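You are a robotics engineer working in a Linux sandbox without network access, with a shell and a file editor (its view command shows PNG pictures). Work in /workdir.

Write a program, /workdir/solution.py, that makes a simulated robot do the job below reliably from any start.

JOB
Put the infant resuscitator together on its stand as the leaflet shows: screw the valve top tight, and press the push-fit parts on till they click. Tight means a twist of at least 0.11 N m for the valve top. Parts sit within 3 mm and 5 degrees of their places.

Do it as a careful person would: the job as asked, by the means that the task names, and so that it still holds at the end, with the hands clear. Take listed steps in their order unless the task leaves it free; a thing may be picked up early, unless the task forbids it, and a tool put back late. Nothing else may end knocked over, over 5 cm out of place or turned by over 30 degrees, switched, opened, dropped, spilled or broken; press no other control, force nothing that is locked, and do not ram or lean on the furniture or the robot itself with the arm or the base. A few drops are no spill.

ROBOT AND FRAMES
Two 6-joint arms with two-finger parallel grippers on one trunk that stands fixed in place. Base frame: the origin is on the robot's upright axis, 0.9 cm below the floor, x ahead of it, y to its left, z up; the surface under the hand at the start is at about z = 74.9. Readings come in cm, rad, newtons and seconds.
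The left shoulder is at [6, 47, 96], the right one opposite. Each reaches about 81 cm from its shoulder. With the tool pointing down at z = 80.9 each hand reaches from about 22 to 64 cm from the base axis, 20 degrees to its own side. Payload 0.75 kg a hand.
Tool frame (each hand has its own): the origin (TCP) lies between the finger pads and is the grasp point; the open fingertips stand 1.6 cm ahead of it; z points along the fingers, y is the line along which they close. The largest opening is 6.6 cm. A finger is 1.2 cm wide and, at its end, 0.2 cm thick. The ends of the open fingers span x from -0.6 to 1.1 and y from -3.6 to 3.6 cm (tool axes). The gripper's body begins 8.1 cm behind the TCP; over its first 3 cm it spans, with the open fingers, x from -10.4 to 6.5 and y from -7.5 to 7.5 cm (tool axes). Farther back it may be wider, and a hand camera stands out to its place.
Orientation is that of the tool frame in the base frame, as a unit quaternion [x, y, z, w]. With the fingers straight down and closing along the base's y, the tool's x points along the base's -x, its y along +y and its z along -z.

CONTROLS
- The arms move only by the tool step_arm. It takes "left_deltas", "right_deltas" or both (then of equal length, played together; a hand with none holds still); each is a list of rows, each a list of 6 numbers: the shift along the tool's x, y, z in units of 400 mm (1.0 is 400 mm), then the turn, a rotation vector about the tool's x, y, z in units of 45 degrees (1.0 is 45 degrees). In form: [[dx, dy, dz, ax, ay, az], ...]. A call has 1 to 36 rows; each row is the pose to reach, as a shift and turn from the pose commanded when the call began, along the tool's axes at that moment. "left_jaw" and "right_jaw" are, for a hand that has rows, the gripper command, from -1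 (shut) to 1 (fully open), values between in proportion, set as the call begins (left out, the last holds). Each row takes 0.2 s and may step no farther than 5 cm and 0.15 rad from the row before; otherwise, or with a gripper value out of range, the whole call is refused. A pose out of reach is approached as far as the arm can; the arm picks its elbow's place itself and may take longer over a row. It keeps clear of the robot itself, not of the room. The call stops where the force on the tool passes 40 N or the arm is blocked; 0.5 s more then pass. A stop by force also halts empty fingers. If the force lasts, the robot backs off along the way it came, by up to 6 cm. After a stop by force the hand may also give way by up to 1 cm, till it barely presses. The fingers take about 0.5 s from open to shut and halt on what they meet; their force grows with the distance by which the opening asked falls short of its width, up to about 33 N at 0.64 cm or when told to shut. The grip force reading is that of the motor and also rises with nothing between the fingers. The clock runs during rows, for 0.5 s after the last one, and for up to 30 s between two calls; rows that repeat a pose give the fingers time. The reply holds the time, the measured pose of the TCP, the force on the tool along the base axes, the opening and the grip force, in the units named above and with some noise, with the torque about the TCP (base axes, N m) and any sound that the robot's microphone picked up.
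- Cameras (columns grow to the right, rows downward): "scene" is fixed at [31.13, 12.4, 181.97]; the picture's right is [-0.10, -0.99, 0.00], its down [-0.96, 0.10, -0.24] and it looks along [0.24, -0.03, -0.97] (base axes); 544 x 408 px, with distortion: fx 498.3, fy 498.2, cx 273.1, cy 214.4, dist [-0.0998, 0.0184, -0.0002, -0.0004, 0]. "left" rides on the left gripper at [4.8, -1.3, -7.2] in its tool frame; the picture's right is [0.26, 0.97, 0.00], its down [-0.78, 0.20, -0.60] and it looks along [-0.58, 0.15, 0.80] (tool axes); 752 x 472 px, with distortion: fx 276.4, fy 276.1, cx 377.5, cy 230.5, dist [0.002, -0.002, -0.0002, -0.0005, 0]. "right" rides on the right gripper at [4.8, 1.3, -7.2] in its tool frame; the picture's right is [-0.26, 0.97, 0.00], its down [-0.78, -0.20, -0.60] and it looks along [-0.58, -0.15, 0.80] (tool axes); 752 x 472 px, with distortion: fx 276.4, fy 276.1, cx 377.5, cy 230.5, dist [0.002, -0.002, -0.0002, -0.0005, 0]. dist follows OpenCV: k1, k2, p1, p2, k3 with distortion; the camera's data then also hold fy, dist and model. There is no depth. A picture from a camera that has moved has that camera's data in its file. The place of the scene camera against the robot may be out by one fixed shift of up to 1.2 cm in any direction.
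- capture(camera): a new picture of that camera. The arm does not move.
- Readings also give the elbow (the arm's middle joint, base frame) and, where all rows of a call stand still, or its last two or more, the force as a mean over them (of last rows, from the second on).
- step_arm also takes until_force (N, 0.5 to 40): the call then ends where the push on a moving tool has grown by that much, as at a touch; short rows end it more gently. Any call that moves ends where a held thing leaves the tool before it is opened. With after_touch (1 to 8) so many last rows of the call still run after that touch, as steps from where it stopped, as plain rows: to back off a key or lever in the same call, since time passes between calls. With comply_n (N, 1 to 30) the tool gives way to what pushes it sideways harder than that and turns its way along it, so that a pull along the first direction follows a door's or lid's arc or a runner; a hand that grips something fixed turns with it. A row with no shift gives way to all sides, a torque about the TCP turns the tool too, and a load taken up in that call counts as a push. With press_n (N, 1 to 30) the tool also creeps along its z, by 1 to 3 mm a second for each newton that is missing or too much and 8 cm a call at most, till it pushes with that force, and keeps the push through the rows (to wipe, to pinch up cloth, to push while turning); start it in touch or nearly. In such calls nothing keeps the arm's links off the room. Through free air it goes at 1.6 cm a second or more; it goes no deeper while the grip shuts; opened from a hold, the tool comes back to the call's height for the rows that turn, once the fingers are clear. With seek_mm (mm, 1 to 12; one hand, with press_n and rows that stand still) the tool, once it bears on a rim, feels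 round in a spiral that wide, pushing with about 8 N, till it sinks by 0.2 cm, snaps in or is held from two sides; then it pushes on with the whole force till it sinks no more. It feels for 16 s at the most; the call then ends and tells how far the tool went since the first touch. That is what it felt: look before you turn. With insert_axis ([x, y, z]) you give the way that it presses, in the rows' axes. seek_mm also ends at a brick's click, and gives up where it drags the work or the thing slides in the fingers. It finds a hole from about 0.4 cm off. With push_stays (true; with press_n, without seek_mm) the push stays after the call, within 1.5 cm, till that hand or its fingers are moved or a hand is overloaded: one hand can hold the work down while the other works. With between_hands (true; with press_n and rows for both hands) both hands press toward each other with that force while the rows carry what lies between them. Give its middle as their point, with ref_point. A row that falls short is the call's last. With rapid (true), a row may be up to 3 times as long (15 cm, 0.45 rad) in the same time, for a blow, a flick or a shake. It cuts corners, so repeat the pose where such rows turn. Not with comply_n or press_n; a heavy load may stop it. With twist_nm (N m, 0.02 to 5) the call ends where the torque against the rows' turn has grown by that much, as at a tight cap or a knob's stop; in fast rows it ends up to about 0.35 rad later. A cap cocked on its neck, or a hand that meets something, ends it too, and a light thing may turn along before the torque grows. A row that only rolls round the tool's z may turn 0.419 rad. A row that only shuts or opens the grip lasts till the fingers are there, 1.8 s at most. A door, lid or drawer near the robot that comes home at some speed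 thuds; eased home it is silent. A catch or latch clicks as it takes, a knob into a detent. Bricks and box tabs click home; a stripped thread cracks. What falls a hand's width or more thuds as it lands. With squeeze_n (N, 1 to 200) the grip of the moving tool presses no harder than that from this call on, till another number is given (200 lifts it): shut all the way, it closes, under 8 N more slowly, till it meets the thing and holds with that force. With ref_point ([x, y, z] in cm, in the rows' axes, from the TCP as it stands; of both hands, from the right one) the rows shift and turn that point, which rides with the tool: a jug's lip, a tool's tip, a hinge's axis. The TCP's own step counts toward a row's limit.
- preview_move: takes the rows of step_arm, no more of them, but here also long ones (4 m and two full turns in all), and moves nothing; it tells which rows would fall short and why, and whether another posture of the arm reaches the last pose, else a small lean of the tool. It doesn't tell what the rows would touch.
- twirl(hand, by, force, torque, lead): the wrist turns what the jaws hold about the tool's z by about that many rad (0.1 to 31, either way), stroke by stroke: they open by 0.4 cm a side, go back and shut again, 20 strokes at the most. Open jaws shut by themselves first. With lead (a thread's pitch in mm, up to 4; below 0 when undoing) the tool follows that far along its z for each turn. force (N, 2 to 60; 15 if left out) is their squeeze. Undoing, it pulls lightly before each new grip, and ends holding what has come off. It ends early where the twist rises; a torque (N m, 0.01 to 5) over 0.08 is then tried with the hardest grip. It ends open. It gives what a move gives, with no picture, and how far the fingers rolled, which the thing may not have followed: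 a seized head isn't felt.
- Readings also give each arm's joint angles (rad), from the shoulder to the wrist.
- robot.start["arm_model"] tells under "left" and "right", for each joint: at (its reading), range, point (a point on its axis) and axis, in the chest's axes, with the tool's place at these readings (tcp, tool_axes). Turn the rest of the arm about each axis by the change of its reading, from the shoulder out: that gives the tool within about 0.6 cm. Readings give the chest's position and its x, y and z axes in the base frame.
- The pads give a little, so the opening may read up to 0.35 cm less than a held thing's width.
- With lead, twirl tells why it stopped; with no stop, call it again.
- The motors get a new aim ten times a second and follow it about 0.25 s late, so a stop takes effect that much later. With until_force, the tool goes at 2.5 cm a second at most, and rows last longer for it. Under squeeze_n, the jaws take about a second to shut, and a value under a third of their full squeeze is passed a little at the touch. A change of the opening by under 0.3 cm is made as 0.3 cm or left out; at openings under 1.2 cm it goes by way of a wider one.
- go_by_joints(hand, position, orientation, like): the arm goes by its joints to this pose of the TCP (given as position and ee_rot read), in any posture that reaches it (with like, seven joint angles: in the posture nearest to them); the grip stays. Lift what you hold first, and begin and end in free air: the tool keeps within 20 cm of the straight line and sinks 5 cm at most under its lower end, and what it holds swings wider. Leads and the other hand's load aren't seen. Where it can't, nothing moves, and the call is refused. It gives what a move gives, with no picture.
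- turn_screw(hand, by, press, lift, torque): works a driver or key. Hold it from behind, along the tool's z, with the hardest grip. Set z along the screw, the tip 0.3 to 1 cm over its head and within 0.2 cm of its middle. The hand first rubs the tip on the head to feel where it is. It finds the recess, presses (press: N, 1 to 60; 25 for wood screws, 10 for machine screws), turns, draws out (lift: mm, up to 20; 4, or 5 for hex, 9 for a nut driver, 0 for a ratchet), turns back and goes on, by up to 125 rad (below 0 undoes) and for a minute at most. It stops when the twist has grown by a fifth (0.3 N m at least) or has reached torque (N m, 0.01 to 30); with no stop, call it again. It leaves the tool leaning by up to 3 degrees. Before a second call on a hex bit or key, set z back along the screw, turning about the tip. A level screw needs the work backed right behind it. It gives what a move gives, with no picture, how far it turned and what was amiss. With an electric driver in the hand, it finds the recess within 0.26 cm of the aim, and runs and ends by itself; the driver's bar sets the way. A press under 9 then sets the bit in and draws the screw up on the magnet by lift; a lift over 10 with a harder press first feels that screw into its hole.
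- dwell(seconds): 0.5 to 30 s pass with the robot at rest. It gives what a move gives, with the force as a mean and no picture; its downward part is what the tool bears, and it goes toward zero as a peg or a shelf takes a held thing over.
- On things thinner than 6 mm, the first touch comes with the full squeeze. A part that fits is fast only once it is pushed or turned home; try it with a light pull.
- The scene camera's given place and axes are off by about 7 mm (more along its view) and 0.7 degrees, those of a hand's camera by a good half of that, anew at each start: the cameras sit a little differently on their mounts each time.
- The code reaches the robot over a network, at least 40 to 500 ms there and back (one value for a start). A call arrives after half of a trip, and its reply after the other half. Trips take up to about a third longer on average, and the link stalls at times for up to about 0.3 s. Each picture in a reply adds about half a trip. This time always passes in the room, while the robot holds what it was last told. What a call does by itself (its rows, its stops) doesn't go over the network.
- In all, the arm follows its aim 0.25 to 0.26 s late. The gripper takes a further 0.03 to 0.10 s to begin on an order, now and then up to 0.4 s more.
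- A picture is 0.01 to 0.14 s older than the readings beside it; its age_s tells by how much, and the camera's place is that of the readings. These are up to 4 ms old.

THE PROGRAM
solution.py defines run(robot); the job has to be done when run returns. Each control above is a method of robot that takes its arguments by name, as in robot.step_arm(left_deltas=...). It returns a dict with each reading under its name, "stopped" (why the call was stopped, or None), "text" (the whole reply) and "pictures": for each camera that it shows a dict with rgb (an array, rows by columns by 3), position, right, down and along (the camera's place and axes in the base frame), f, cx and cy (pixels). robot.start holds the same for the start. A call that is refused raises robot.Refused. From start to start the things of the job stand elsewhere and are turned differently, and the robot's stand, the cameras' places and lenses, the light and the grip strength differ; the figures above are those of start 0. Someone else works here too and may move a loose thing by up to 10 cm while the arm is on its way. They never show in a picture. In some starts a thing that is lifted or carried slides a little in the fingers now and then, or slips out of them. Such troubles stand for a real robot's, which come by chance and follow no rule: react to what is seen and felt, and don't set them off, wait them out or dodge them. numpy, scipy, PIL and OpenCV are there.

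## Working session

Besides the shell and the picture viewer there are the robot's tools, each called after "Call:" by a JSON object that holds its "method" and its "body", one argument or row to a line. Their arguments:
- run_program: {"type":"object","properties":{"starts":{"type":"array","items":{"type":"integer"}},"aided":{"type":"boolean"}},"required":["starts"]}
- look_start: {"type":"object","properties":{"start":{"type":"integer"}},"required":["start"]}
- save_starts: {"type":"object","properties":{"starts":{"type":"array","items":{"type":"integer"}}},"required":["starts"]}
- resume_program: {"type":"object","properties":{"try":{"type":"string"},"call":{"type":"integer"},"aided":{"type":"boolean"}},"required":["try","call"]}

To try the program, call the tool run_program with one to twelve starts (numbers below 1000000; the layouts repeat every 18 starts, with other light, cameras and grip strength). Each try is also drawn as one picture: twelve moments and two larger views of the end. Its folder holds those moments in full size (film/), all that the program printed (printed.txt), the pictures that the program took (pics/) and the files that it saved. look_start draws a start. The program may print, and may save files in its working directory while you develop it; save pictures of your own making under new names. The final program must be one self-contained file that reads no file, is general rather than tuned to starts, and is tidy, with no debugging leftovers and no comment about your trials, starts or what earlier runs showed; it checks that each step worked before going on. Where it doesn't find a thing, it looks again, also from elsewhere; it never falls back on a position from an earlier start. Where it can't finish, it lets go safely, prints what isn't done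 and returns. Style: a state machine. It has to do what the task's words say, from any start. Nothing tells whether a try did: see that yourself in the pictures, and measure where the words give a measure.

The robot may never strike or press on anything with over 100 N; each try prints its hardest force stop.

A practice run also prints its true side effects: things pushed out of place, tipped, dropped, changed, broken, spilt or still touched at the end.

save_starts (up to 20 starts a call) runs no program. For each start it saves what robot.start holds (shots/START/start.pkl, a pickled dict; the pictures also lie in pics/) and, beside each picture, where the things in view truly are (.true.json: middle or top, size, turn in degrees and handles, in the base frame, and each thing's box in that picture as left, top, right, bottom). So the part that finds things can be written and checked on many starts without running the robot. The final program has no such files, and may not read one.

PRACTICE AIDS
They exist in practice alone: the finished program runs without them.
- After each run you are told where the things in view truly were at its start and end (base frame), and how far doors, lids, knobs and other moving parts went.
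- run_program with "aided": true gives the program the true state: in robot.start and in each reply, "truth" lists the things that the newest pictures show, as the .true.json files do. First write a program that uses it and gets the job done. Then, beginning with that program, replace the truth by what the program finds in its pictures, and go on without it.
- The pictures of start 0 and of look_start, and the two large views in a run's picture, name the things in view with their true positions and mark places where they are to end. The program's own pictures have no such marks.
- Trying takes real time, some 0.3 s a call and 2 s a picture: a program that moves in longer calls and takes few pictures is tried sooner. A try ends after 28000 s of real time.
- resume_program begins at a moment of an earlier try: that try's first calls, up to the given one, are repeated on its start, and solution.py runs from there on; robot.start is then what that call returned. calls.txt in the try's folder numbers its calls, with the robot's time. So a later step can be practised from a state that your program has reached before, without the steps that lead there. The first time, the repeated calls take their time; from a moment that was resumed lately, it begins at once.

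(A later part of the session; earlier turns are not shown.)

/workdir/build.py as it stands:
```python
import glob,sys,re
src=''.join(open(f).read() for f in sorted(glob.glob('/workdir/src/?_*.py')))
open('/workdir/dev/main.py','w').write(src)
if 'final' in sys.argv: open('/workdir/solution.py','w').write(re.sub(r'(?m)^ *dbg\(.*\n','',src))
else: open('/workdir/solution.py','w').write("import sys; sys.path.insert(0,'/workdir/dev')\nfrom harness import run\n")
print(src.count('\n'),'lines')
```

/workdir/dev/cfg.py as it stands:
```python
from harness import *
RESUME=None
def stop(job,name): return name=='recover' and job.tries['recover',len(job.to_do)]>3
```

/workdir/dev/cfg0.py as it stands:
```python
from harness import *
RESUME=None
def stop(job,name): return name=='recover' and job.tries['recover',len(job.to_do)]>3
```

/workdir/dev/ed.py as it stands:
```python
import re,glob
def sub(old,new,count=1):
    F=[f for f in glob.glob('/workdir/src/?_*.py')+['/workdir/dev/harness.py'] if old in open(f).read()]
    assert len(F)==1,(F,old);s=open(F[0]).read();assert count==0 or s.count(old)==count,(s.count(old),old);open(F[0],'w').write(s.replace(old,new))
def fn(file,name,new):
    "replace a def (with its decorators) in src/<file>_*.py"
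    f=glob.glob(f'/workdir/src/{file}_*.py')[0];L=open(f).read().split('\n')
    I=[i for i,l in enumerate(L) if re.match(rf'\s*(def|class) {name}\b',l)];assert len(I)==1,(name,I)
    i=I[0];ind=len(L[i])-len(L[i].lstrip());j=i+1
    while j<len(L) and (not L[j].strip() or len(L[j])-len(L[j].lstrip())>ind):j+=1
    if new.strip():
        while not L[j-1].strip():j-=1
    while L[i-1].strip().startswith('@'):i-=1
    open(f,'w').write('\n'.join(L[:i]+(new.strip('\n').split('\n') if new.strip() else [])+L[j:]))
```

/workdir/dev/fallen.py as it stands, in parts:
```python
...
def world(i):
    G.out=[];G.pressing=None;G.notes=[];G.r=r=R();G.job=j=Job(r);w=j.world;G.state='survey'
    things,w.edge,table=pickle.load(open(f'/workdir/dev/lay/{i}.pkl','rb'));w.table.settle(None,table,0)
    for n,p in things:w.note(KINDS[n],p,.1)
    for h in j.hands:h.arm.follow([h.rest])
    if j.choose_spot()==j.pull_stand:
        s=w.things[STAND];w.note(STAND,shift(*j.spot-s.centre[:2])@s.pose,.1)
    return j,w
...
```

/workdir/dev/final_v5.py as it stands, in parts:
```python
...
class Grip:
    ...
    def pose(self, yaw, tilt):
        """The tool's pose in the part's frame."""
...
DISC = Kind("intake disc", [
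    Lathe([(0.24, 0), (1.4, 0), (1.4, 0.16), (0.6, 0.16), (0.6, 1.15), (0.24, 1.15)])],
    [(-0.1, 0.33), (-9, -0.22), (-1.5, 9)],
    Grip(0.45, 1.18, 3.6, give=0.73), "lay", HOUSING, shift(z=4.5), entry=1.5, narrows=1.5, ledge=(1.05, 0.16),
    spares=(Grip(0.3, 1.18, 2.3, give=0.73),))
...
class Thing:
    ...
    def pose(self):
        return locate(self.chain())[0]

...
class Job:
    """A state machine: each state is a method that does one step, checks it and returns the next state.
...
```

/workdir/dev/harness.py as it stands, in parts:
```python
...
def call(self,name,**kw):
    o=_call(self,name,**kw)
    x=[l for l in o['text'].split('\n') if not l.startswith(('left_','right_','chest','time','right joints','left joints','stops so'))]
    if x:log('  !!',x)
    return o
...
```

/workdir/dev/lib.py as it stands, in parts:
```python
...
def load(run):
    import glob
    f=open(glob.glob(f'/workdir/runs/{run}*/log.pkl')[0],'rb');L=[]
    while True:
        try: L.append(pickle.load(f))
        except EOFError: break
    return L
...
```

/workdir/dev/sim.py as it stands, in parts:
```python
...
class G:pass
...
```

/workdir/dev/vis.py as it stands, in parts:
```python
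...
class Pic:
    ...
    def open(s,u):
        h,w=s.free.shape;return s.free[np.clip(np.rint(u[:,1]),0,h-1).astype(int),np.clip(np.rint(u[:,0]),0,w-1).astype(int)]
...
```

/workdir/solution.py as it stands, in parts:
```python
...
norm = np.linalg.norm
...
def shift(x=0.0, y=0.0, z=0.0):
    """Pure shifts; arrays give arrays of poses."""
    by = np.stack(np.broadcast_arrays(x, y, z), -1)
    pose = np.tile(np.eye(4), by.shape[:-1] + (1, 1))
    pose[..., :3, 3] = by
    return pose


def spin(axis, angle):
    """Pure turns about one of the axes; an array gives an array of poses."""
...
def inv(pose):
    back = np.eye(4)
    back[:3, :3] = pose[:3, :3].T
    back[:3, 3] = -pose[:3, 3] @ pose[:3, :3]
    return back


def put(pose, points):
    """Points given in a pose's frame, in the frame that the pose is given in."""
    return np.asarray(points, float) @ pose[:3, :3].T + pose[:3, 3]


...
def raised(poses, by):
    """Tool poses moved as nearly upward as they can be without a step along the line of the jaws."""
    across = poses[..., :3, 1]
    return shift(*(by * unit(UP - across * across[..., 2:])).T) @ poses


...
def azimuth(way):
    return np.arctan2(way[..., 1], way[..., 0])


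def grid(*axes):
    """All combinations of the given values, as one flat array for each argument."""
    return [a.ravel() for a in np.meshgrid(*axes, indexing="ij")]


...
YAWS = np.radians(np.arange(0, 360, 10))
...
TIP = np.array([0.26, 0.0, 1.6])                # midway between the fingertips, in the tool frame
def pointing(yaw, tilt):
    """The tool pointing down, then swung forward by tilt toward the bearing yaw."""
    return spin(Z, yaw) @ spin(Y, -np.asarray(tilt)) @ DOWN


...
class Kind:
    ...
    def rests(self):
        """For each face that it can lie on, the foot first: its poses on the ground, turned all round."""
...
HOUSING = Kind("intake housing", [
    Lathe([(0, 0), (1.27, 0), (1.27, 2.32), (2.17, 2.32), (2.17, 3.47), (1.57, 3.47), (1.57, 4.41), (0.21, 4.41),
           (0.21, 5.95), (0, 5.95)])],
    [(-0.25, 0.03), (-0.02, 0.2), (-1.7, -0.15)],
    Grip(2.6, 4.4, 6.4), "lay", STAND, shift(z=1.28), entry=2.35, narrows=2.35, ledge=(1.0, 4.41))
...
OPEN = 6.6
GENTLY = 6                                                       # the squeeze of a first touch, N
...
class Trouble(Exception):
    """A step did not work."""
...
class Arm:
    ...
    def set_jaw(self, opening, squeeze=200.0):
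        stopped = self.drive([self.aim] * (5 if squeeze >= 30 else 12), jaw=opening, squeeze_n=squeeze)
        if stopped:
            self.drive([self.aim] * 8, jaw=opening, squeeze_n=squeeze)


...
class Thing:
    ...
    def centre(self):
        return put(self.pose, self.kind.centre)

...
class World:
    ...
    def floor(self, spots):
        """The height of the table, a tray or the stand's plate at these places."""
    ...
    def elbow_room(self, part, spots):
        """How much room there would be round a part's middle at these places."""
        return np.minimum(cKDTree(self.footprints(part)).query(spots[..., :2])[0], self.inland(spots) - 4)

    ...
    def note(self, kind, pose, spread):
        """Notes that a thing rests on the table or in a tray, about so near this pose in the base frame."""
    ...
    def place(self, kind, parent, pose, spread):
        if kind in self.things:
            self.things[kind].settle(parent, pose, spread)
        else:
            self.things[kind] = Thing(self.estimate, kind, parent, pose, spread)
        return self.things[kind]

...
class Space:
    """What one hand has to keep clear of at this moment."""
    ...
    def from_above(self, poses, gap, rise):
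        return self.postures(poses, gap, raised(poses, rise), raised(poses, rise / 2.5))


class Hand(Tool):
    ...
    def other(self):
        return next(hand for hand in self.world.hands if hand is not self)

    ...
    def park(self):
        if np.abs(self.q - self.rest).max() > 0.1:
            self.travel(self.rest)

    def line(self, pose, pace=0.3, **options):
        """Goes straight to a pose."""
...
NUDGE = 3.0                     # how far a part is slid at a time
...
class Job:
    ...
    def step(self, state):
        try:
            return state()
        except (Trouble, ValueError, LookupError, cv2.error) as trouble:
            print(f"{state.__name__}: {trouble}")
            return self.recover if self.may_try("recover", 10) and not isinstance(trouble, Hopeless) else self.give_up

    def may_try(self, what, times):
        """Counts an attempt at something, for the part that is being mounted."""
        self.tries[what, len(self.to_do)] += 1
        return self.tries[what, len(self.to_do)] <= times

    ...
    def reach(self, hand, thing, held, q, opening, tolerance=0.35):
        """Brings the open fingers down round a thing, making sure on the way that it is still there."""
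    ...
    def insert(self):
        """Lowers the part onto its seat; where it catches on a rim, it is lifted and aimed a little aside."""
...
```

```bash
cd /workdir && sed -n 80,120p dev/sim.py; cat src/g_search.py
```

```text
        w.note(k,p,.1)
    G.poses={k:t.pose for k,t in w.things.items()}
    for h in j.hands:h.arm.follow([h.rest])
    state=j.calibrate;G.notes=notes=[]
    try:
        while state:
            G.state=state.__name__;k=j.kind
            if V:print(G.state,k and k.name,j.hand.side,j.hand.q)
            if G.state in('put_down','hand_over'):notes.append(G.state[0]+':'+k.name[-4:])
            if G.state=='recover':
                notes.append('[%s%s]'%(G.out[-1],' %s %s lean %.0f'%(k.name[-4:],j.part.centre[:2].round(),np.degrees(lean(j.part.pose))) if j.part else ''))
                if 'why' in sys.argv and j.tries['recover',len(j.to_do)]==1:why()
                if j.tries['recover',len(j.to_do)]>1:
                    if not k:break
                    for h in j.hands:
                        for x in (h.arm,r.k.arms[h.side=='right']):x.q=h.rest.copy();x.aim=h.rest.copy()
                    w.note(k,G.poses[k],.1).settle(w.things[k.on],inv(w.things[k.on].pose)@j.seats()[0],0);j.to_do.pop(0);notes[-1]='SKIP';state=j.approach if j.to_do else None;w.whim=0;continue
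            if G.state=='square_up' and not j.tries['square up',0]:h=w.things[HOUSING];h.settle(h.parent,h.pose_on(h.parent)@spin(Z,rng.choice([-.2,.2])),0)
            state=j.step(state)
    except Exception: notes.append(traceback.format_exc()[-600:])
    return a,notes,w.things[STAND].centre[:2].round(),time.process_time()-t0
if __name__=='__main__':
    A=[(i,s) for s in eval(sys.argv[2]) for i in eval(sys.argv[1])]
    for a,notes,c,t in map(one,A) if V else mp.Pool(2).imap(one,A):
        if notes:print(a,c,*notes,flush=True)
    print('cpu',t)


# ---------------------------------------------------------------------------------------------
# Searching the table
# ---------------------------------------------------------------------------------------------

CELL = 0.5
GROUND = np.stack(np.meshgrid(np.arange(15, 90, CELL), np.arange(-75, 75, CELL), 0, indexing="ij"), -1)[:, :, 0]
Guess = collections.namedtuple("Guess", "quality kind pose centre")


def square(reach, step):
    """A level grid of points round the origin."""
    return np.stack(np.meshgrid(*[np.arange(-reach, reach + step / 2, step)] * 2, 0), -1)[:, :, 0]


def peak(layer):
    return np.unravel_index(layer.argmax(), layer.shape)


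class Search:
    """Looks for things anywhere on the table, in several pictures at once, and notes them in the world."""

    def __init__(self, world, pictures):
        self.world, self.pictures = world, pictures

    def overhead(self, layer_of):
        """A map of the table: the mean of what layer_of makes of each picture, where nothing is in the way."""
        total, count = 0.0, 0.01
        ground = GROUND + (self.world.floor(GROUND)[..., None] + 1) * UP
        for picture in self.pictures:
            points = put(inv(picture.pose), ground)
            shown = picture.shows(points[::2, ::2], self.world.screens(picture)).astype(np.float32)
            scale = picture.f / np.maximum(points[..., 2], 5)
            weight = cv2.erode(cv2.resize(shown, None, fx=2, fy=2), None) * scale
            total, count = total + weight * layer_of(picture, picture.pixels(points), scale), count + weight
        return total / count

    def support(self, lines, poses, slack):
        """For each pose, how well the pictures show edges within about slack pixels of these lines on it."""
        points = np.vstack([strew(a, b, 3.5) for a, b in lines])
        farther = np.vstack([strew(a, b, 3.5) + 0.1 * unit(b - a) for a, b in lines])
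        total, count = np.zeros(len(poses)), np.full(len(poses), 1.0 * len(points))
        for picture in self.pictures:
            maps = np.array([blurred(layer, slack) for layer in picture.edges_by_direction()])
            free = cv2.erode(blurred(picture.rgb.max(2), 4), np.ones((9, 9))) > 60
            for some in np.array_split(np.arange(len(poses)), len(poses) // 500 + 1):
                seen = inv(picture.pose) @ poses[some]
                at, on = (picture.pixels(each @ seen[:, :3, :3].swapaxes(1, 2) + seen[:, None, :3, 3])
                          for each in (points, farther))
                x, y = np.moveaxis(np.rint(at.clip(0, picture.size - 1)).astype(int), -1, 0)
                shown = picture.inside(at) & free[y, x]
                total[some] += (maps[direction((on - at)[..., ::-1] * [1, -1]), y, x] * shown).sum(1) / 255
                count[some] += shown.sum(1)
        return total / count

    def place_lines(self, lines, xs, ys):
        """The pose on the table, roughly facing the robot, at which these lines are best borne out."""
        x, y, yaw = grid(xs, ys, np.arange(-0.7, 0.71, 0.05))
        poses = self.world.table.pose @ shift(x, y) @ spin(Z, yaw)
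        x, y, yaw = grid(*[np.linspace(-1, 1, 5)] * 3)
        likely = self.support(lines, poses, 4).argsort()[-50:]
        poses = np.concatenate(poses[likely, None] @ shift(x, y) @ spin(Z, yaw / 40))
        return poses[self.support(lines, poses, 1.5).argmax()]

    def find_edge(self):
        self.world.edge = self.place_lines(np.array([[(0, -60, 0), (0, 60, 0)]]), np.arange(12, 46), 0)

    def find_leaflet(self):
        self.world.forget(LEAFLET)
        foot, top = LEAFLET.solids[0].corners[:4].reshape(2, 2, 3)
        lines = [*zip(foot, top), *(foot + share * (top - foot) for share in LEAFLET_RULES)]
        self.world.note(LEAFLET, self.place_lines(lines, np.arange(56, 101, 2), np.arange(-60, 61, 2)), 1.0)

    def find_trays(self):
        blue = self.overhead(lambda picture, pixels, _: likeness(picture.tints(pixels), TRAY.colour))
        x, y = np.mgrid[-36:37, -36:37] * CELL
        turns = spin(Z, np.arange(0, np.pi, 0.05))
        mats = [(np.abs(np.dstack([x, y]) @ turn[:2, :2]) < TRAY.solids[0].corners.max(0)[:2]).all(2) for turn in turns]
        for _ in range(3):
            scores = np.array([cv2.filter2D(blue.astype(np.float32), -1, mat / mat.sum()) for mat in mats])
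            k, i, j = peak(scores)
            if scores.max() < 0.45:
                break
            self.confirm(self.world.note(TRAY, self.world.table.pose @ shift(*GROUND[i, j]) @ turns[k], 1.0))
            blue[norm(GROUND - GROUND[i, j], axis=2) < 16] = 0

    def free(self, kind, spot):
        """Whether a part could lie there, with nothing known in its way."""
        return not kind.fit or all(
            norm((put(thing.pose, np.vstack([thing.kind.skins[0], thing.kind.centre])) - spot)[:, :2], axis=1).min() > 1
            for thing in self.world.everything if thing.kind is not TRAY)

    def spots(self, kinds):
        """For each kind the free places that have its colour and edges across each other, the most marked first."""
        def marks(picture, pixels, scale):
            edges = [sample(blurred(layer, 1.5), pixels) / np.float32(255) for layer in picture.edges_by_direction()]
            tints, layers = picture.tints(pixels), []
            for kind in kinds:
                spread = np.array([blurred(layer, 0.5 * kind.size / CELL) for layer in edges])
                crossing = np.sqrt(np.multiply(*np.split(spread, 2))).mean(0)
                layers.append(scale * crossing * blurred(likeness(tints, kind.colour) ** 8, 0.3 * kind.size / CELL))
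            return np.array(layers)

        for kind, layer in zip(kinds, self.overhead(marks) * (self.world.inland(GROUND) > 0)):
            peaks = (layer >= cv2.dilate(layer, np.ones((7, 7)))) & (layer > 0.05 * layer.max())
            spots = GROUND[peaks][(-layer[peaks]).argsort()[:30]]
            yield [spot + self.world.floor(spot) * UP for spot in spots if self.free(kind, spot)]

    def views(self, point):
        """The few pictures that show a place best, with their screens."""
        found = []
        for picture in sorted(self.pictures, key=lambda picture: norm(picture.pose[:3, 3] - point) / picture.f):
            screens = self.world.screens(picture)
            if picture.shows(put(inv(picture.pose), point + 1.5 * (AROUND + UP)), screens).mean() > 0.8:
                found.append((picture, screens))
                if len(found) == 3:
                    break
        return found

    def scan(self, kind, rests, spot, views, reach):
        """The poses near a place that best fit the edges in the views: one for each of a few turns, the best first."""
        places = spot + square(reach, 0.15)
        places[..., 2] = self.world.floor(places) if kind.fit else self.world.table.pose[2, 3]
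        scores = 0.0
        for picture, _ in views:
            back = inv(picture.pose) @ shift(*spot)
            centre = put(rests[0], kind.centre)
            pixels = picture.pixels(put(back, centre + places - spot)) - picture.pixels(put(back, centre))
            span = int(min(np.abs(pixels).max() + 2, 70))
            slid = [Outline(picture, kind, back @ pose, spacing=max(span / 10, 2)).slide(span) for pose in rests]
            scores += np.array([sample(blurred(cv2.dilate(each, None), 1.0), pixels + span) for each in slid])
        best = scores.max((1, 2))
        turns = [k for k in (-best).argsort() if best[k] >= max(np.roll(best, 2 - k)[:5].max(), 0.85 * best.max())]
        return [shift(*places[peak(scores[k])]) @ rests[k] for k in turns[:3]]

    def judge(self, kind, pose, views):
        """How well a thing at about this pose fits the views, in shape and colour."""
        fits = []
        for picture, screens in views:
            carried = adjoint(inv(pose) @ self.world.table.pose)
            doubt = carried @ self.world.expect(picture, self.world.table)[1] @ carried.T
            doubt += np.diag([0.2] * 3 + [0.04] * 3) ** 2
            fits.append(track(picture, kind, inv(picture.pose) @ pose, doubt, screens))
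        return sum(fit.quality * fit.share for fit in fits) / max(sum(fit.share for fit in fits), 0.6 * len(fits))

    def confirm(self, thing):
        for picture in sorted(self.pictures, key=lambda picture: norm(picture.pose[:3, 3] - thing.centre) / picture.f):
            self.world.measure(picture, thing, strict=len(self.pictures) > 1)

    def guesses(self, kind, spots, thorough, hints):
        """Where a thing may be, tried place by place until one is plainly right."""
        found = list(hints)
        for rank, spot in enumerate(spots):
            views = self.views(spot)
            misled = sum(np.exp(-norm(spot - place) / 8) for place in self.world.false_leads[kind])
            for face, rests in enumerate(kind.rests):
                unusual = face >= kind.faces
                if views and (not unusual or thorough and rank < 6):
                    for pose in self.scan(kind, rests, spot, views, 0.7 * kind.size + 1.2):
                        quality = self.judge(kind, pose, views) - 0.08 * unusual - 0.1 * misled
                        found.append(Guess(quality, kind, pose, put(pose, kind.centre)))
                        if quality < 0.3:
                            break
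            if any(guess.quality > 0.74 for guess in found):
                break
        best = max(found, key=lambda guess: guess.quality, default=None)
        if best and best.quality < 0.58 and len(self.pictures) == 1:
            found += [self.leaning(guess) for guess in [best, *hints]]
        return found

    def leaning(self, guess):
        """A part that fits a close picture poorly may lean on something: the best guess with it tipped a little.

        This is believed more readily once something has gone wrong.
        """
        picture, kind = self.pictures[0], guess.kind
        bearings = np.arange(8) * np.pi / 4
        tips = [change([0, 0, 0.4, 0.3 * np.cos(bearing), 0.3 * np.sin(bearing), 0]) for bearing in bearings]
        starts = inv(picture.pose) @ shift(*guess.centre) @ tips @ shift(*-guess.centre) @ guess.pose
        doubt, screens = np.diag([0.3] * 3 + [0.15] * 3) ** 2, self.world.screens(picture)
        fit = max((track(picture, kind, start, doubt, screens) for start in starts), key=lambda fit: fit.quality)
        pose = picture.pose @ fit.pose
        dbg('lean', guess.quality, fit.quality, np.degrees(lean(pose)), put(pose, kind.centre))
        return Guess(fit.quality - (0.05 if self.world.whim else 0.15), kind, pose, put(pose, kind.centre))

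    def find(self, kinds, needed, thorough=False, hints=()):
        """Notes those of the kinds that are found, each at a place of its own; thorough means on any face."""
        kinds = [kind for kind in kinds if kind not in self.world.things]
        guesses = []
        for kind, spots in zip(kinds, self.spots(kinds)):
            guesses += self.guesses(kind, spots, thorough, [hint for hint in hints if hint.kind is kind])
        guesses.sort(key=lambda guess: -guess.quality)
        best, gain = {}, np.zeros((len(kinds), len(guesses)))
        for guess in guesses[::-1]:
            place = next(i for i, other in enumerate(guesses) if norm((other.centre - guess.centre)[:2]) < 2.5)
            cell = kinds.index(guess.kind), place
            best[cell], gain[cell] = guess, max(guess.quality - 0.35, 0)
        found = []
        for guess in filter(None, map(best.get, zip(*linear_sum_assignment(gain, maximize=True)))):
            dbg('guess', guess.kind.name, guess.quality, guess.centre, np.degrees(lean(guess.pose)))
            if guess.quality > needed:
                found.append(self.world.note(guess.kind, guess.pose, 3.0 if guess.kind is SOCKET else 0.4))
        for thing in found:
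            self.confirm(thing)

    def find_stand(self):
        """The pale plate hardly shows, so the black socket is looked for first."""
        things = self.world.things
        self.find([SOCKET], 0.65)
        if SOCKET not in things:
            raise Trouble("the stand is not to be found")
        spot = things[SOCKET].pose[:3, 3]
        self.world.forget(SOCKET)
        turns = (heading(things[STAND].pose) if STAND in things else 0) + np.linspace(-np.pi / 4, np.pi / 4, 40)
        self.confirm(self.world.note(STAND, self.scan(STAND, spin(Z, turns), spot, self.views(spot), 0.5)[0], 0.3))

    def find_all(self, parts):
        """Finds these parts afresh, and whatever else stands on the table."""
        self.world.forget(TRAY, LEAFLET, *parts)
        self.find_trays()
        self.find_edge()
        if STAND not in self.world.things:
            self.find_stand()
        self.find_leaflet()
        self.find(parts, 0.6)
        self.find(parts, 0.42, thorough=True)
        self.find_leaflet()

    def find_again(self, parts):
        """Measures parts in a single close picture; those that are not plainly where they were are sought in it."""
        fits = [self.world.measure(self.pictures[0], self.world.note(part.kind, part.pose, 0.4), strict=True)
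                for part in parts]
        doubtful = [Guess(fit.quality + 0.03, part.kind, part.pose, part.centre) for part, fit in zip(parts, fits)
                    if fit.quality < 0.62 and fit.share > (0.8 if fit.seen else 0.45)]
        kinds = [guess.kind for guess in doubtful]
        self.world.forget(*kinds)
        self.find(kinds, 0.45, thorough=True, hints=doubtful)
```

```bash
cd /workdir && cat > /tmp/e.py <<'E'
import sys;sys.path.insert(0,'/workdir/dev')
from ed import *
fn('h','nudge','''
    def plan_slide(self, hand, pinch, opening):
        """The cost, first and last tool pose, posture and direction of the best way to slide the part."""
        kind, part = self.kind, self.part
        spot = np.r_[part.centre[:2], max(self.world.floor(part.centre) + 0.7, pinch * part.centre[2])]
        bearing, more, yaw, tilt = grid(YAWS[::2], (0, 0.5, 1), np.arange(-0.9, 1, 0.3), np.arange(0, 1.15, 0.1))
        ways = spin(Z, bearing)[:, :3, 0]
        contact = 0.5 * more * kind.size if pinch else (ways @ (put(part.pose, kind.skin) - spot).T).min(1)
        run_up = 0.0 if pinch else 1.2 + 1.3 * more
        tools = pointing(azimuth(spot - hand.arm.shoulder) + yaw, tilt) @ shift(*-TIP)
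        starts, ends = (shift(*(spot + ways * far[:, None]).T) @ tools for far in (contact - run_up, contact + NUDGE))
        q, cost = Space(hand).from_above(starts, opening, 5)
        cost += Space(hand, [part]).from_above(ends, opening, 5)[1] + 2 * pinch * more
        places = spot + np.multiply.outer(np.linspace(0, NUDGE, 5), ways)
        room = self.world.elbow_room(part, places)
        awkward = (kind.size + 4 - room).clip(0) + 0.3 * norm(places - hand.arm.shoulder, axis=-1)
        better = (awkward[-1] < awkward[0]) & (room.min(0) > np.minimum(room[0], kind.size) - 0.2)
        cost += np.where(better, awkward[-1], np.inf)
        best = cost.argmin()
        dbg('nudge', hand.side, pinch, cost[best], more[best], np.degrees([bearing[best], yaw[best], tilt[best]]), room[:, best], q[best])
        return cost[best], starts[best], ends[best], q[best], ways[best]

    def nudge(self):
        """Slides a part that cannot be gripped properly a little way, to a freer or nearer place.

        The fingertips push it from behind or, where they do not get there, pinch it anyhow and draw it along.
        """
        kind, part = self.kind, self.part
        for pinch, hand in itertools.product((False, True), (self.hand, self.hand.other)):
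            opening = min(2 * kind.size + 1, OPEN) if pinch else kind.size / 2
            cost, start, end, q, way = self.plan_slide(hand, pinch, opening)
            if np.isfinite(cost):
                break
        if np.isinf(cost) or not self.may_try("nudge", 4):
            raise Trouble(f"the {kind.name} can be neither taken nor slid where it is")
        self.hand = hand
        hand.other.park()
        self.reach(hand, part, inv(part.pose) @ start, q, opening)
        if pinch:
            hand.arm.set_jaw(0, GENTLY)
        hand.line(end, 0.1)
        hand.arm.set_jaw(opening)
        hand.line(raised(hand.pose, 5))
        self.world.note(kind, shift(*NUDGE * way) @ part.pose, 1.0)
        return self.approach
''')
E
python /tmp/e.py && python build.py final && cp dev/final_v5.py solution.py && grep -n "def raised" -A6 src/*.py && cat > dev/f265b.py <<'E'
from fallen import *
def case(a):
    c,f,k=a;D=[]
    main.dbg=lambda *a:isinstance(a[0],str) and a[0]=='nudge' and np.isfinite(a[3]) and D.append(' '.join(map(str,[a[1],a[2],round(a[3],1),a[4],a[5],a[7]])))
    j,w=world(13);c=np.array([*c,0.]);P=shift(*c[:2],w.floor(c))@HOUSING.rests[f][k]
    w.note(j.kind,P,.1);G.poses={j.kind:P};j.tries['make sure',len(j.to_do)]=3
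    s=j.approach;L=[]
    while s and s.__name__ not in('carry','recover'):G.state=s.__name__;L.append(G.state[0]);s=j.step(s)
    return a,round(np.degrees(azimuth(P[:3,2]))),''.join(L),s.__name__,G.out,D
if __name__=='__main__':
    for r in mp.Pool(2).imap(case,[(c,f,k) for c in eval(sys.argv[1]) for f in (1,2) for k in range(0,24,3)]):print(*r,flush=True)
E
cd dev && time OMP_NUM_THREADS=1 python f265b.py '[(62.8,-.4),(65,0),(67,0)]'
```

```text
2598 lines
src/a_geometry.py:86:def raised(poses, by):
src/a_geometry.py-87-    """Tool poses moved as nearly upward as they can be without a step along the line of the jaws."""
src/a_geometry.py-88-    across = poses[..., :3, 1]
src/a_geometry.py-89-    return shift(*(by * unit(UP - across * across[..., 2:])).T) @ poses
src/a_geometry.py-90-
src/a_geometry.py-91-
src/a_geometry.py-92-def wrap(angle):
((62.8, -0.4), 1, 0) 0 ap carry [] []
((62.8, -0.4), 1, 3) 43 ap carry [] []
((62.8, -0.4), 1, 6) 86 ap carry [] []
((62.8, -0.4), 1, 9) 130 apnap carry [] ['right True 26.0 0.5 [240.    -0.    45.84] [ 0.68  1.15  0.83  0.01  0.37 -0.01]']
((62.8, -0.4), 1, 12) 173 apnap carry [] ['right True 25.3 0.0 [220.    -0.    51.57] [ 0.69  1.15  0.88 -0.    0.21  0.  ]']
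((62.8, -0.4), 1, 15) -144 ap carry [] []
((62.8, -0.4), 1, 18) -101 apnap carry [] ['right True 25.3 0.0 [220.    -0.    51.57] [ 0.69  1.15  0.88 -0.    0.21  0.  ]']
((62.8, -0.4), 1, 21) -58 apnap carry [] ['right True 25.8 0.5 [220.    -0.    45.84] [ 0.69  1.14  0.83  0.    0.37 -0.  ]']
((62.8, -0.4), 2, 0) 0 apnap carry [] ['right True 25.5 0.0 [220.    -0.    51.57] [ 0.69  1.15  0.88 -0.    0.21  0.  ]']
((62.8, -0.4), 2, 3) 43 ap carry [] []
((62.8, -0.4), 2, 6) 86 apnap carry [] ['right True 25.7 0.0 [220.    -0.    51.57] [ 0.69  1.15  0.88 -0.    0.21  0.  ]']
((62.8, -0.4), 2, 9) 130 apnap carry [] ['right True 25.8 0.0 [220.    -0.    51.57] [ 0.69  1.15  0.88 -0.    0.21  0.  ]']
((62.8, -0.4), 2, 12) 173 apnap carry [] ['right True 25.4 0.0 [220.    -0.    51.57] [ 0.69  1.15  0.88 -0.    0.21  0.  ]']
((62.8, -0.4), 2, 15) -144 ap carry [] []
((62.8, -0.4), 2, 18) -101 apnap carry [] ['right True 25.4 0.0 [220.    -0.    51.57] [ 0.69  1.15  0.88 -0.    0.21  0.  ]']
((62.8, -0.4), 2, 21) -58 apnap carry [] ['right True 25.9 0.0 [220.    -0.    51.57] [ 0.69  1.15  0.88 -0.    0.21  0.  ]']
((65, 0), 1, 0) 0 apn recover ['nudge: the intake housing can be neither taken nor slid where it is'] []
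((65, 0), 1, 3) 43 apn recover ['nudge: the intake housing can be neither taken nor slid where it is'] []
((65, 0), 1, 6) 86 apn recover ['nudge: the intake housing can be neither taken nor slid where it is'] []
((65, 0), 1, 9) 130 apn recover ['nudge: the intake housing can be neither taken nor slid where it is'] []
((65, 0), 1, 12) 173 apn recover ['nudge: the intake housing can be neither taken nor slid where it is'] []
((65, 0), 1, 15) -144 apn recover ['nudge: the intake housing can be neither taken nor slid where it is'] []
((65, 0), 1, 18) -101 apn recover ['nudge: the intake housing can be neither taken nor slid where it is'] []
((65, 0), 1, 21) -58 apn recover ['nudge: the intake housing can be neither taken nor slid where it is'] []
((65, 0), 2, 0) 0 apn recover ['nudge: the intake housing can be neither taken nor slid where it is'] []
((65, 0), 2, 3) 43 apn recover ['nudge: the intake housing can be neither taken nor slid where it is'] []
((65, 0), 2, 6) 86 apn recover ['nudge: the intake housing can be neither taken nor slid where it is'] []
((65, 0), 2, 9) 130 apn recover ['nudge: the intake housing can be neither taken nor slid where it is'] []
((65, 0), 2, 12) 173 apn recover ['nudge: the intake housing can be neither taken nor slid where it is'] []
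((65, 0), 2, 15) -144 apn recover ['nudge: the intake housing can be neither taken nor slid where it is'] []
((65, 0), 2, 18) -101 apn recover ['nudge: the intake housing can be neither taken nor slid where it is'] []
((65, 0), 2, 21) -58 apn recover ['nudge: the intake housing can be neither taken nor slid where it is'] []
((67, 0), 1, 0) 0 apn recover ['nudge: the intake housing can be neither taken nor slid where it is'] []
((67, 0), 1, 3) 43 apn recover ['nudge: the intake housing can be neither taken nor slid where it is'] []
((67, 0), 1, 6) 86 apn recover ['nudge: the intake housing can be neither taken nor slid where it is'] []
((67, 0), 1, 9) 130 apn recover ['nudge: the intake housing can be neither taken nor slid where it is'] []
((67, 0), 1, 12) 173 apn recover ['nudge: the intake housing can be neither taken nor slid where it is'] []
((67, 0), 1, 15) -144 apn recover ['nudge: the intake housing can be neither taken nor slid where it is'] []
((67, 0), 1, 18) -101 apn recover ['nudge: the intake housing can be neither taken nor slid where it is'] []
((67, 0), 1, 21) -58 apn recover ['nudge: the intake housing can be neither taken nor slid where it is'] []
((67, 0), 2, 0) 0 apn recover ['nudge: the intake housing can be neither taken nor slid where it is'] []
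((67, 0), 2, 3) 43 apn recover ['nudge: the intake housing can be neither taken nor slid where it is'] []
((67, 0), 2, 6) 86 apn recover ['nudge: the intake housing can be neither taken nor slid where it is'] []
((67, 0), 2, 9) 130 apn recover ['nudge: the intake housing can be neither taken nor slid where it is'] []
((67, 0), 2, 12) 173 apn recover ['nudge: the intake housing can be neither taken nor slid where it is'] []
((67, 0), 2, 15) -144 apn recover ['nudge: the intake housing can be neither taken nor slid where it is'] []
((67, 0), 2, 18) -101 apn recover ['nudge: the intake housing can be neither taken nor slid where it is'] []
((67, 0), 2, 21) -58 apn recover ['nudge: the intake housing can be neither taken nor slid where it is'] []
real	0m24.798s
user	0m47.093s
sys	0m0.155s
```

Call:
{"method": "save_starts", "body": {
  "starts": [265]
}}

```text
shots/265: start.pkl, pics/000_scene.true.json, pics/000_right.true.json, pics/000_left.true.json
```

```bash
cd /workdir && cat > dev/cfg_265.py <<'E'
"dev only: goes on from call 135 of unaided try 057_265 with a fresh Job"
from harness import *
import harness
RESUME=None
def stop(job,name): return job.kind is DISC or (name=='recover' and job.tries['recover',len(job.to_do)]>3)
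class Fresh:
    def __init__(s,r):
        s._r=r;s.Refused=r.Refused
        st=pickle.load(open('/workdir/shots/265/start.pkl','rb'))
        s.start=dict(st,time_s=0)
    def __getattr__(s,n):return getattr(s._r,n)
_survey=Job.survey
def survey(self):
    self.link.call('dwell',seconds=0.5);self.tries['make sure',10]=3
    return _survey(self)
Job.survey=survey
E
cp dev/cfg_265.py dev/cfg.py && cat > solution.py <<'E'
import sys; sys.path.insert(0,'/workdir/dev')
import harness, cfg
def run(robot): harness.run(cfg.Fresh(robot))
E
sed -n 130,137p runs/057_start265/calls.txt
```

```text
130 373.8 s capture
131 379.3 s step_arm
132 379.4 s capture
133 384.1 s step_arm
134 388.6 s step_arm
135 388.7 s capture
136 393.1 s step_arm
137 393.2 s capture
```

Call:
{"method": "resume_program", "body": {
  "try": "057_start265",
  "call": 135,
  "aided": true
}}

```text
start 265: the program ran to its end; ended at 1002 s after 177 calls; force stops 0; side effects: none; picture: runs/059_start265/film.png
truly, at the start (base frame, cm): resuscitator stand middle [57.3, -2.1, 75.0], turned -50.0 degrees; intake housing middle [48.6, 29.6, 77.0], turned 83.0 degrees; intake disc middle [66.4, 23.6, 73.8], turned -14.0 degrees; lip valve middle [56.8, -20.3, 74.5], turned 113.0 degrees; membrane ring middle [53.7, -39.0, 74.6], turned 156.0 degrees; resuscitator bag middle [58.4, 34.0, 77.1], turned 125.0 degrees; valve body middle [49.1, 16.5, 76.0], turned -39.0 degrees; valve top middle [45.5, -33.2, 76.5], turned -95.0 degrees; exhaust diverter middle [58.9, -29.1, 74.9], turned 88.0 degrees; face mask middle [55.2, -48.0, 75.2], turned -143.0 degrees; pressure limiter middle [51.3, -25.3, 75.1], turned -124.0 degrees; bag parts tray middle [53.2, 25.8, 73.9], turned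 -77.0 degrees; valve parts tray middle [51.0, -33.7, 73.9], turned -95.0 degrees
truly, at the end (base frame, cm): resuscitator stand middle [44.8, -8.9, 75.0], turned -47.0 degrees; intake housing middle [66.2, 0.9, 75.5], turned 28.0 degrees; intake disc middle [66.4, 23.6, 73.8], turned -14.0 degrees; lip valve middle [56.8, -20.3, 74.5], turned 113.0 degrees; membrane ring middle [53.7, -39.0, 74.6], turned 156.0 degrees; resuscitator bag middle [59.1, 34.5, 77.1], turned 35.0 degrees; valve body middle [48.9, 17.2, 76.0], turned 47.0 degrees; valve top middle [45.5, -33.2, 76.5], turned -95.0 degrees; exhaust diverter middle [58.9, -29.1, 74.9], turned 88.0 degrees; face mask middle [55.2, -48.0, 75.2], turned -143.0 degrees; pressure limiter middle [51.3, -25.3, 75.1], turned -124.0 degrees; bag parts tray middle [53.2, 25.8, 73.9], turned -77.0 degrees; valve parts tray middle [51.0, -33.7, 73.9], turned -95.0 degrees
nudge: the intake housing can be neither taken nor slid where it is
nudge: the intake housing can be neither taken nor slid where it is
nudge: the intake housing can be neither taken nor slid where it is
nudge: the intake housing can be neither taken nor slid where it is
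```

```bash
cd /workdir && cp solution.py dev/wrap_fresh.py && cp dev/final_v5.py solution.py; grep -n "STATE\|PRINT" runs/059_start265/log.txt | head -30; awk '/STATE pick/{c++} c==1' runs/059_start265/log.txt | cut -c1-220 | head -50
```

```text
1:0 STATE survey intake housing t 0 cpu 0
2:7 STATE search intake housing t 396 cpu 1
122:30 STATE calibrate intake housing t 439 cpu 67
136:47 STATE choose_spot intake housing t 529 cpu 70
138:47 STATE approach intake housing t 529 cpu 70
140:50 STATE pick intake housing t 540 cpu 71
141:50 STATE nudge intake housing t 540 cpu 71
153:60 STATE approach intake housing t 574 cpu 72
159:62 STATE approach intake housing t 577 cpu 76
161:67 STATE pick intake housing t 601 cpu 76
162:67 STATE nudge intake housing t 601 cpu 76
167:67 PRINT nudge: the intake housing can be neither taken nor slid where it is
168:67 STATE recover intake housing t 601 cpu 77
170:74 STATE calibrate intake housing t 630 cpu 78
182:91 STATE choose_spot intake housing t 690 cpu 81
184:91 STATE approach intake housing t 690 cpu 81
186:94 STATE pick intake housing t 700 cpu 81
187:94 STATE nudge intake housing t 700 cpu 81
192:94 PRINT nudge: the intake housing can be neither taken nor slid where it is
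193:94 STATE recover intake housing t 700 cpu 81
195:101 STATE calibrate intake housing t 728 cpu 82
210:121 STATE choose_spot intake housing t 806 cpu 85
212:121 STATE approach intake housing t 806 cpu 85
214:124 STATE pick intake housing t 818 cpu 85
215:124 STATE nudge intake housing t 818 cpu 85
220:124 PRINT nudge: the intake housing can be neither taken nor slid where it is
221:124 STATE recover intake housing t 818 cpu 86
223:133 STATE search intake housing t 850 cpu 86
325:156 STATE calibrate intake housing t 894 cpu 140
340:174 STATE choose_spot intake housing t 992 cpu 142
50 STATE pick intake housing t 540 cpu 71
50 STATE nudge intake housing t 540 cpu 71
50    dbg nudge right False inf 0.0 [  0.   -51.57   0.  ] [12.08 12.62 12.17 11.6  11.06] [0. 0. 0. 0. 0. 0.]
50    dbg nudge left False inf 0.0 [  0.   -51.57   0.  ] [12.08 12.62 12.17 11.6  11.06] [0. 0. 0. 0. 0. 0.]
50    dbg nudge right True 26.78 1.0 [220.    -0.    45.84] [12.08 11.33 10.58  9.83  9.08] [ 0.69  1.12  0.88  0.    0.34 -0.  ]
52    see right intake housing q 0.54 sh 1.00 d 15 moved [0.14 0.04 0.02] err [0.16 0.45 0.29] tilt 68.5/68
53    line right miss [ 0.    0.07 -0.06] q [ 0.69  1.09  0.88 -0.    0.38  0.01] dq [ 0.   4.  -6.6  6.1  4.  -5.5] lean 46
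54    see right intake housing q 0.55 sh 1.00 d 14 moved [0.06 0.04 0.02] err [0.22 0.49 0.31] tilt 68.4/68
55    line right miss [-0.04  0.03 -0.02] q [ 0.69  1.13  0.86 -0.01  0.35  0.01] dq [ -1.1  -0.4   2.   17.1  -2.4 -17.3] lean 46
56    jaw right (0, 6) gap 0.0 force 0.0
58    line right miss [-0.24 -0.21 -1.07] q [ 0.69  1.02  1.13 -0.    0.2   0.01] dq [ 0.3 15.5  1.  -6.5 -2.2 11.5] lean 46
59    jaw right (6.6,) gap 6.57 force 0.1
60    line right miss [-0.25 -0.06 -0.55] q [ 0.69  0.92  1.17  0.01  0.27 -0.  ] dq [  0.2   3.9  10.1  16.9  -8.6 -13.9] lean 45
60 STATE approach intake housing t 574 cpu 72
62   !! MOVED intake housing [62.8, -0.4, 75.5] [66.2, 0.9, 75.5] 68
62    see right intake housing q 0.26 sh 1.00 d 25 moved [0. 0. 0.] err [-5.48 -2.74  0.31] tilt 68.4/68
62    dbg guess intake housing 0.68 [66.24  1.39 75.78] 68.7
62    found intake housing [66.24  1.39 75.78] tilt 69 true [66.2, 0.9, 75.5] 68
62    see right intake housing q 0.73 sh 1.00 d 28 moved [ 0.03  0.02 -0.01] err [0.07 0.49 0.28] tilt 68.7/68
62 STATE approach intake housing t 577 cpu 76
67    see left intake housing q 0.71 sh 1.00 d 22 moved [ 0.14 -0.43 -0.01] err [0.21 0.06 0.27] tilt 68.7/68
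```

```bash
cd /workdir && cat > /tmp/e.py <<'E'
import sys;sys.path.insert(0,'/workdir/dev')
from ed import *
fn('h','plan_slide','''
    def plan_slide(self, hand, pinch, opening):
        """The cost, first and last tool pose, posture and direction of the best way to slide the part."""
        kind, part = self.kind, self.part
        spot = np.r_[part.centre[:2], self.world.floor(part.centre) + 0.7]
        bearing, share, yaw, tilt = grid(YAWS[::2], (0.3, 1, 1.7), np.arange(-0.9, 1, 0.3), np.arange(0, 1.15, 0.1))
        ways = spin(Z, bearing)[:, :3, 0]
        tools = pointing(azimuth(spot - hand.arm.shoulder) + yaw, tilt) @ shift(*-TIP)
        if pinch:
            contacts, run_up = put(part.pose, np.outer(share, kind.centre)), 0.0
            contacts[:, 2] = contacts[:, 2].clip(spot[2])
        else:
            rear = (ways @ (put(part.pose, kind.skin) - spot).T).min(1, keepdims=True)
            contacts, run_up = spot + rear * ways, 0.9 + share[:, None]
        starts, ends = (shift(*(contacts + far * ways).T) @ tools for far in (-run_up, NUDGE))
        q, cost = Space(hand).from_above(starts, opening, 5)
        cost += Space(hand, [part]).from_above(ends, opening, 5)[1]
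        cost += 3 * pinch * np.abs(tools[:, :3, 1] @ part.pose[:3, 2])
        places = spot + np.multiply.outer(np.linspace(0, NUDGE, 5), ways)
        room = self.world.elbow_room(part, places)
        awkward = (kind.size + 4 - room).clip(0) + 0.3 * norm(places - hand.arm.shoulder, axis=-1)
        better = (awkward[-1] < awkward[0]) & (room.min(0) > np.minimum(room[0], kind.size) - 0.2)
        cost += np.where(better, awkward[-1], np.inf)
        best = cost.argmin()
        dbg('nudge', hand.side, pinch, cost[best], share[best], np.degrees([bearing[best], yaw[best], tilt[best]]), room[:, best], q[best])
        return cost[best], starts[best], ends[best], q[best], ways[best]
''')
sub("pinch it anyhow and draw it along.","pinch it on its axis and draw it along.")
E
python /tmp/e.py && python build.py final && cp dev/final_v5.py solution.py && cd dev && time OMP_NUM_THREADS=1 python f265b.py '[(62.8,-.4),(63,0),(65,0)]' | cut -c1-200
```

```text
2603 lines
((62.8, -0.4), 1, 0) 0 ap carry [] []
((62.8, -0.4), 1, 3) 43 ap carry [] []
((62.8, -0.4), 1, 6) 86 ap carry [] []
((62.8, -0.4), 1, 9) 130 apnap carry [] ['right True 29.0 1.0 [220.    -0.    51.57] [ 0.69  1.15  0.88 -0.    0.21  0.  ]']
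((62.8, -0.4), 1, 12) 173 apnap carry [] ['right True 26.3 1.7 [220.   -17.19  51.57] [ 0.8   1.12  0.91 -0.92  0.41  1.15]']
((62.8, -0.4), 1, 15) -144 ap carry [] []
((62.8, -0.4), 1, 18) -101 apnap carry [] ['right True 25.8 1.7 [220.    17.19  45.84] [ 0.59  1.14  0.81  0.61  0.51 -0.83]']
((62.8, -0.4), 1, 21) -58 apnap carry [] ['right True 29.1 1.0 [220.    -0.    51.57] [ 0.69  1.15  0.88 -0.    0.21  0.  ]']
((62.8, -0.4), 2, 0) 0 apnap carry [] ['right True 26.4 0.3 [200.   -17.19  51.57] [ 0.8   1.13  0.93 -0.97  0.39  1.2 ]']
((62.8, -0.4), 2, 3) 43 ap carry [] []
((62.8, -0.4), 2, 6) 86 apnap carry [] ['right True 26.6 0.3 [220.    17.19  51.57] [ 0.57  1.14  0.91  0.95  0.4  -1.18]']
((62.8, -0.4), 2, 9) 130 apnap carry [] ['right True 28.9 1.0 [220.    -0.    51.57] [ 0.69  1.15  0.88 -0.    0.21  0.  ]']
((62.8, -0.4), 2, 12) 173 apnap carry [] ['right True 26.8 1.7 [220.   -17.19  51.57] [ 0.8   1.14  0.91 -0.95  0.4   1.18]']
((62.8, -0.4), 2, 15) -144 ap carry [] []
((62.8, -0.4), 2, 18) -101 apnap carry [] ['right True 26.1 1.7 [220.    17.19  51.57] [ 0.57  1.13  0.93  0.97  0.39 -1.2 ]']
((62.8, -0.4), 2, 21) -58 apnap carry [] ['right True 29.0 1.0 [220.    -0.    51.57] [ 0.69  1.15  0.88 -0.    0.21  0.  ]']
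((63, 0), 1, 0) 0 apnap carry [] ['right True 27.2 0.3 [220.    -0.    45.84] [ 0.71  1.15  0.85 -0.05  0.34  0.06]']
((63, 0), 1, 3) 43 apnap carry [] ['right True 25.1 0.3 [220.    -0.    45.84] [ 0.69  1.13  0.9   0.01  0.32 -0.01]']
((63, 0), 1, 6) 86 apnap carry [] ['right True 29.0 0.3 [280.    -0.    51.57] [ 0.66  1.13  0.95  0.12  0.16 -0.14]']
((63, 0), 1, 9) 130 apn recover ['nudge: the intake housing can be neither taken nor slid where it is'] []
((63, 0), 1, 12) 173 apnap carry [] ['right True 26.5 1.7 [220.   -17.19  51.57] [ 0.8   1.14  0.87 -0.88  0.42  1.1 ]']
((63, 0), 1, 15) -144 apnap carry [] ['right True 24.6 1.7 [220.    -0.    45.84] [ 0.69  1.09  0.91 -0.    0.34  0.01]']
((63, 0), 1, 18) -101 apnap carry [] ['right True 26.0 1.7 [220.    17.19  51.57] [ 0.58  1.13  0.89  0.9   0.41 -1.12]']
((63, 0), 1, 21) -58 apnap carry [] ['left True 26.8 0.3 [180.   -17.19  57.3 ] [-0.58  1.14  0.99 -1.43  0.34  1.66]']
((63, 0), 2, 0) 0 apnap carry [] ['right True 26.5 0.3 [220.   -17.19  51.57] [ 0.8   1.15  0.89 -0.93  0.4   1.15]']
((63, 0), 2, 3) 43 apnap carry [] ['right True 24.8 0.3 [220.    -0.    45.84] [ 0.69  1.11  0.92  0.01  0.32 -0.01]']
((63, 0), 2, 6) 86 apnap carry [] ['right True 27.0 0.3 [220.    17.19  57.3 ] [ 0.57  1.15  0.96  1.35  0.36 -1.57]']
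((63, 0), 2, 9) 130 apn recover ['nudge: the intake housing can be neither taken nor slid where it is'] []
((63, 0), 2, 12) 173 apnap carry [] ['right True 27.8 1.7 [220.    -0.    45.84] [ 0.72  1.14  0.85 -0.05  0.36  0.07]']
((63, 0), 2, 15) -144 apnap carry [] ['right True 24.8 1.7 [220.    -0.    45.84] [ 0.69  1.11  0.92 -0.01  0.32  0.01]']
((63, 0), 2, 18) -101 apnap carry [] ['right True 26.3 1.7 [220.    17.19  51.57] [ 0.58  1.15  0.89  0.93  0.4  -1.15]']
((63, 0), 2, 21) -58 apn recover ['nudge: the intake housing can be neither taken nor slid where it is'] []
((65, 0), 1, 0) 0 apn recover ['nudge: the intake housing can be neither taken nor slid where it is'] []
((65, 0), 1, 3) 43 apn recover ['nudge: the intake housing can be neither taken nor slid where it is'] []
((65, 0), 1, 6) 86 apn recover ['nudge: the intake housing can be neither taken nor slid where it is'] []
((65, 0), 1, 9) 130 apn recover ['nudge: the intake housing can be neither taken nor slid where it is'] []
((65, 0), 1, 12) 173 apnapnap carry [] ['right True 29.0 1.7 [240.   -0.   57.3] [ 0.7   1.14  0.93 -0.29  0.07  0.31]', 'right True 25.7 1.7 [220.   -17.19  45.84] [ 0.76  1.11  0.88 -0.65  0.48  0.8
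((65, 0), 1, 15) -144 apnap carry [] ['right True 25.7 1.7 [220.    -0.    51.57] [ 0.67  1.13  0.88 -0.01  0.22  0.01]']
((65, 0), 1, 18) -101 apnapnap carry [] ['right True 28.7 1.7 [200.   -0.   57.3] [ 0.65  1.14  0.94  0.29  0.07 -0.3 ]', 'right True 25.3 1.7 [220.    17.19  45.84] [ 0.58  1.1   0.9   0.66  0.48 -0.
((65, 0), 1, 21) -58 apn recover ['nudge: the intake housing can be neither taken nor slid where it is'] []
((65, 0), 2, 0) 0 apn recover ['nudge: the intake housing can be neither taken nor slid where it is'] []
((65, 0), 2, 3) 43 apnap carry [] ['right True 26.3 0.3 [220.    -0.    51.57] [ 0.67  1.15  0.89  0.01  0.21 -0.01]']
((65, 0), 2, 6) 86 apn recover ['nudge: the intake housing can be neither taken nor slid where it is'] []
((65, 0), 2, 9) 130 apn recover ['nudge: the intake housing can be neither taken nor slid where it is'] []
((65, 0), 2, 12) 173 apn recover ['nudge: the intake housing can be neither taken nor slid where it is'] []
((65, 0), 2, 15) -144 apnap carry [] ['right True 26.2 1.7 [220.    -0.    51.57] [ 0.67  1.15  0.89 -0.01  0.21  0.01]']
((65, 0), 2, 18) -101 apn recover ['nudge: the intake housing can be neither taken nor slid where it is'] []
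((65, 0), 2, 21) -58 apn recover ['nudge: the intake housing can be neither taken nor slid where it is'] []
real	0m36.975s
user	1m10.618s
sys	0m0.160s
```

```bash
cd /workdir && cat > /tmp/e.py <<'E'
import sys;sys.path.insert(0,'/workdir/dev')
from ed import *
sub('''        for pinch, hand in itertools.product((False, True), (self.hand, self.hand.other)):
            opening = min(2 * kind.size + 1, OPEN) if pinch else kind.size / 2
            cost, start, end, q, way = self.plan_slide(hand, pinch, opening)
''','''        for pinch, opening in ((False, kind.size / 2), (True, min(2 * kind.size + 1, OPEN))):
            plans = [(*self.plan_slide(hand, pinch, opening), hand) for hand in self.hands]
            cost, start, end, q, way, hand = min(plans, key=lambda plan: plan[0])
''')
E
python /tmp/e.py && python build.py final && cp dev/wrap_fresh.py solution.py && sed -i "s/len(job.to_do)\]>3/len(job.to_do)]>2/" dev/cfg_265.py dev/cfg.py
```

```text
2603 lines
```

Call:
{"method": "resume_program", "body": {
  "try": "057_start265",
  "call": 135,
  "aided": true
}}

```text
start 265: the program ran to its end; ended at 988 s after 211 calls; force stops 0; side effects: none; picture: runs/060_start265/film.png
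truly, at the start (base frame, cm): resuscitator stand middle [57.3, -2.1, 75.0], turned -50.0 degrees; intake housing middle [48.6, 29.6, 77.0], turned 83.0 degrees; intake disc middle [66.4, 23.6, 73.8], turned -14.0 degrees; lip valve middle [56.8, -20.3, 74.5], turned 113.0 degrees; membrane ring middle [53.7, -39.0, 74.6], turned 156.0 degrees; resuscitator bag middle [58.4, 34.0, 77.1], turned 125.0 degrees; valve body middle [49.1, 16.5, 76.0], turned -39.0 degrees; valve top middle [45.5, -33.2, 76.5], turned -95.0 degrees; exhaust diverter middle [58.9, -29.1, 74.9], turned 88.0 degrees; face mask middle [55.2, -48.0, 75.2], turned -143.0 degrees; pressure limiter middle [51.3, -25.3, 75.1], turned -124.0 degrees; bag parts tray middle [53.2, 25.8, 73.9], turned -77.0 degrees; valve parts tray middle [51.0, -33.7, 73.9], turned -95.0 degrees
truly, at the end (base frame, cm): resuscitator stand middle [44.8, -8.9, 75.0], turned -47.0 degrees; intake housing middle [44.8, -8.9, 77.5], turned 96.0 degrees; intake disc middle [66.4, 23.6, 73.8], turned -14.0 degrees; lip valve middle [56.8, -20.3, 74.5], turned 113.0 degrees; membrane ring middle [53.7, -39.0, 74.6], turned 156.0 degrees; resuscitator bag middle [59.1, 34.5, 77.1], turned 35.0 degrees; valve body middle [48.9, 17.2, 76.0], turned 47.0 degrees; valve top middle [45.5, -33.2, 76.5], turned -95.0 degrees; exhaust diverter middle [58.9, -29.1, 74.9], turned 88.0 degrees; face mask middle [55.2, -48.0, 75.2], turned -143.0 degrees; pressure limiter middle [51.3, -25.3, 75.1], turned -124.0 degrees; valve parts tray middle [51.0, -33.7, 73.9], turned -95.0 degrees; bag parts tray middle [53.2, 25.8, 73.9], turned -77.0 degrees; resuscitator leaflet middle [78.8, -30.4, 86.5], turned -101.0 degrees
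nudge: something is in the left arm's way
```

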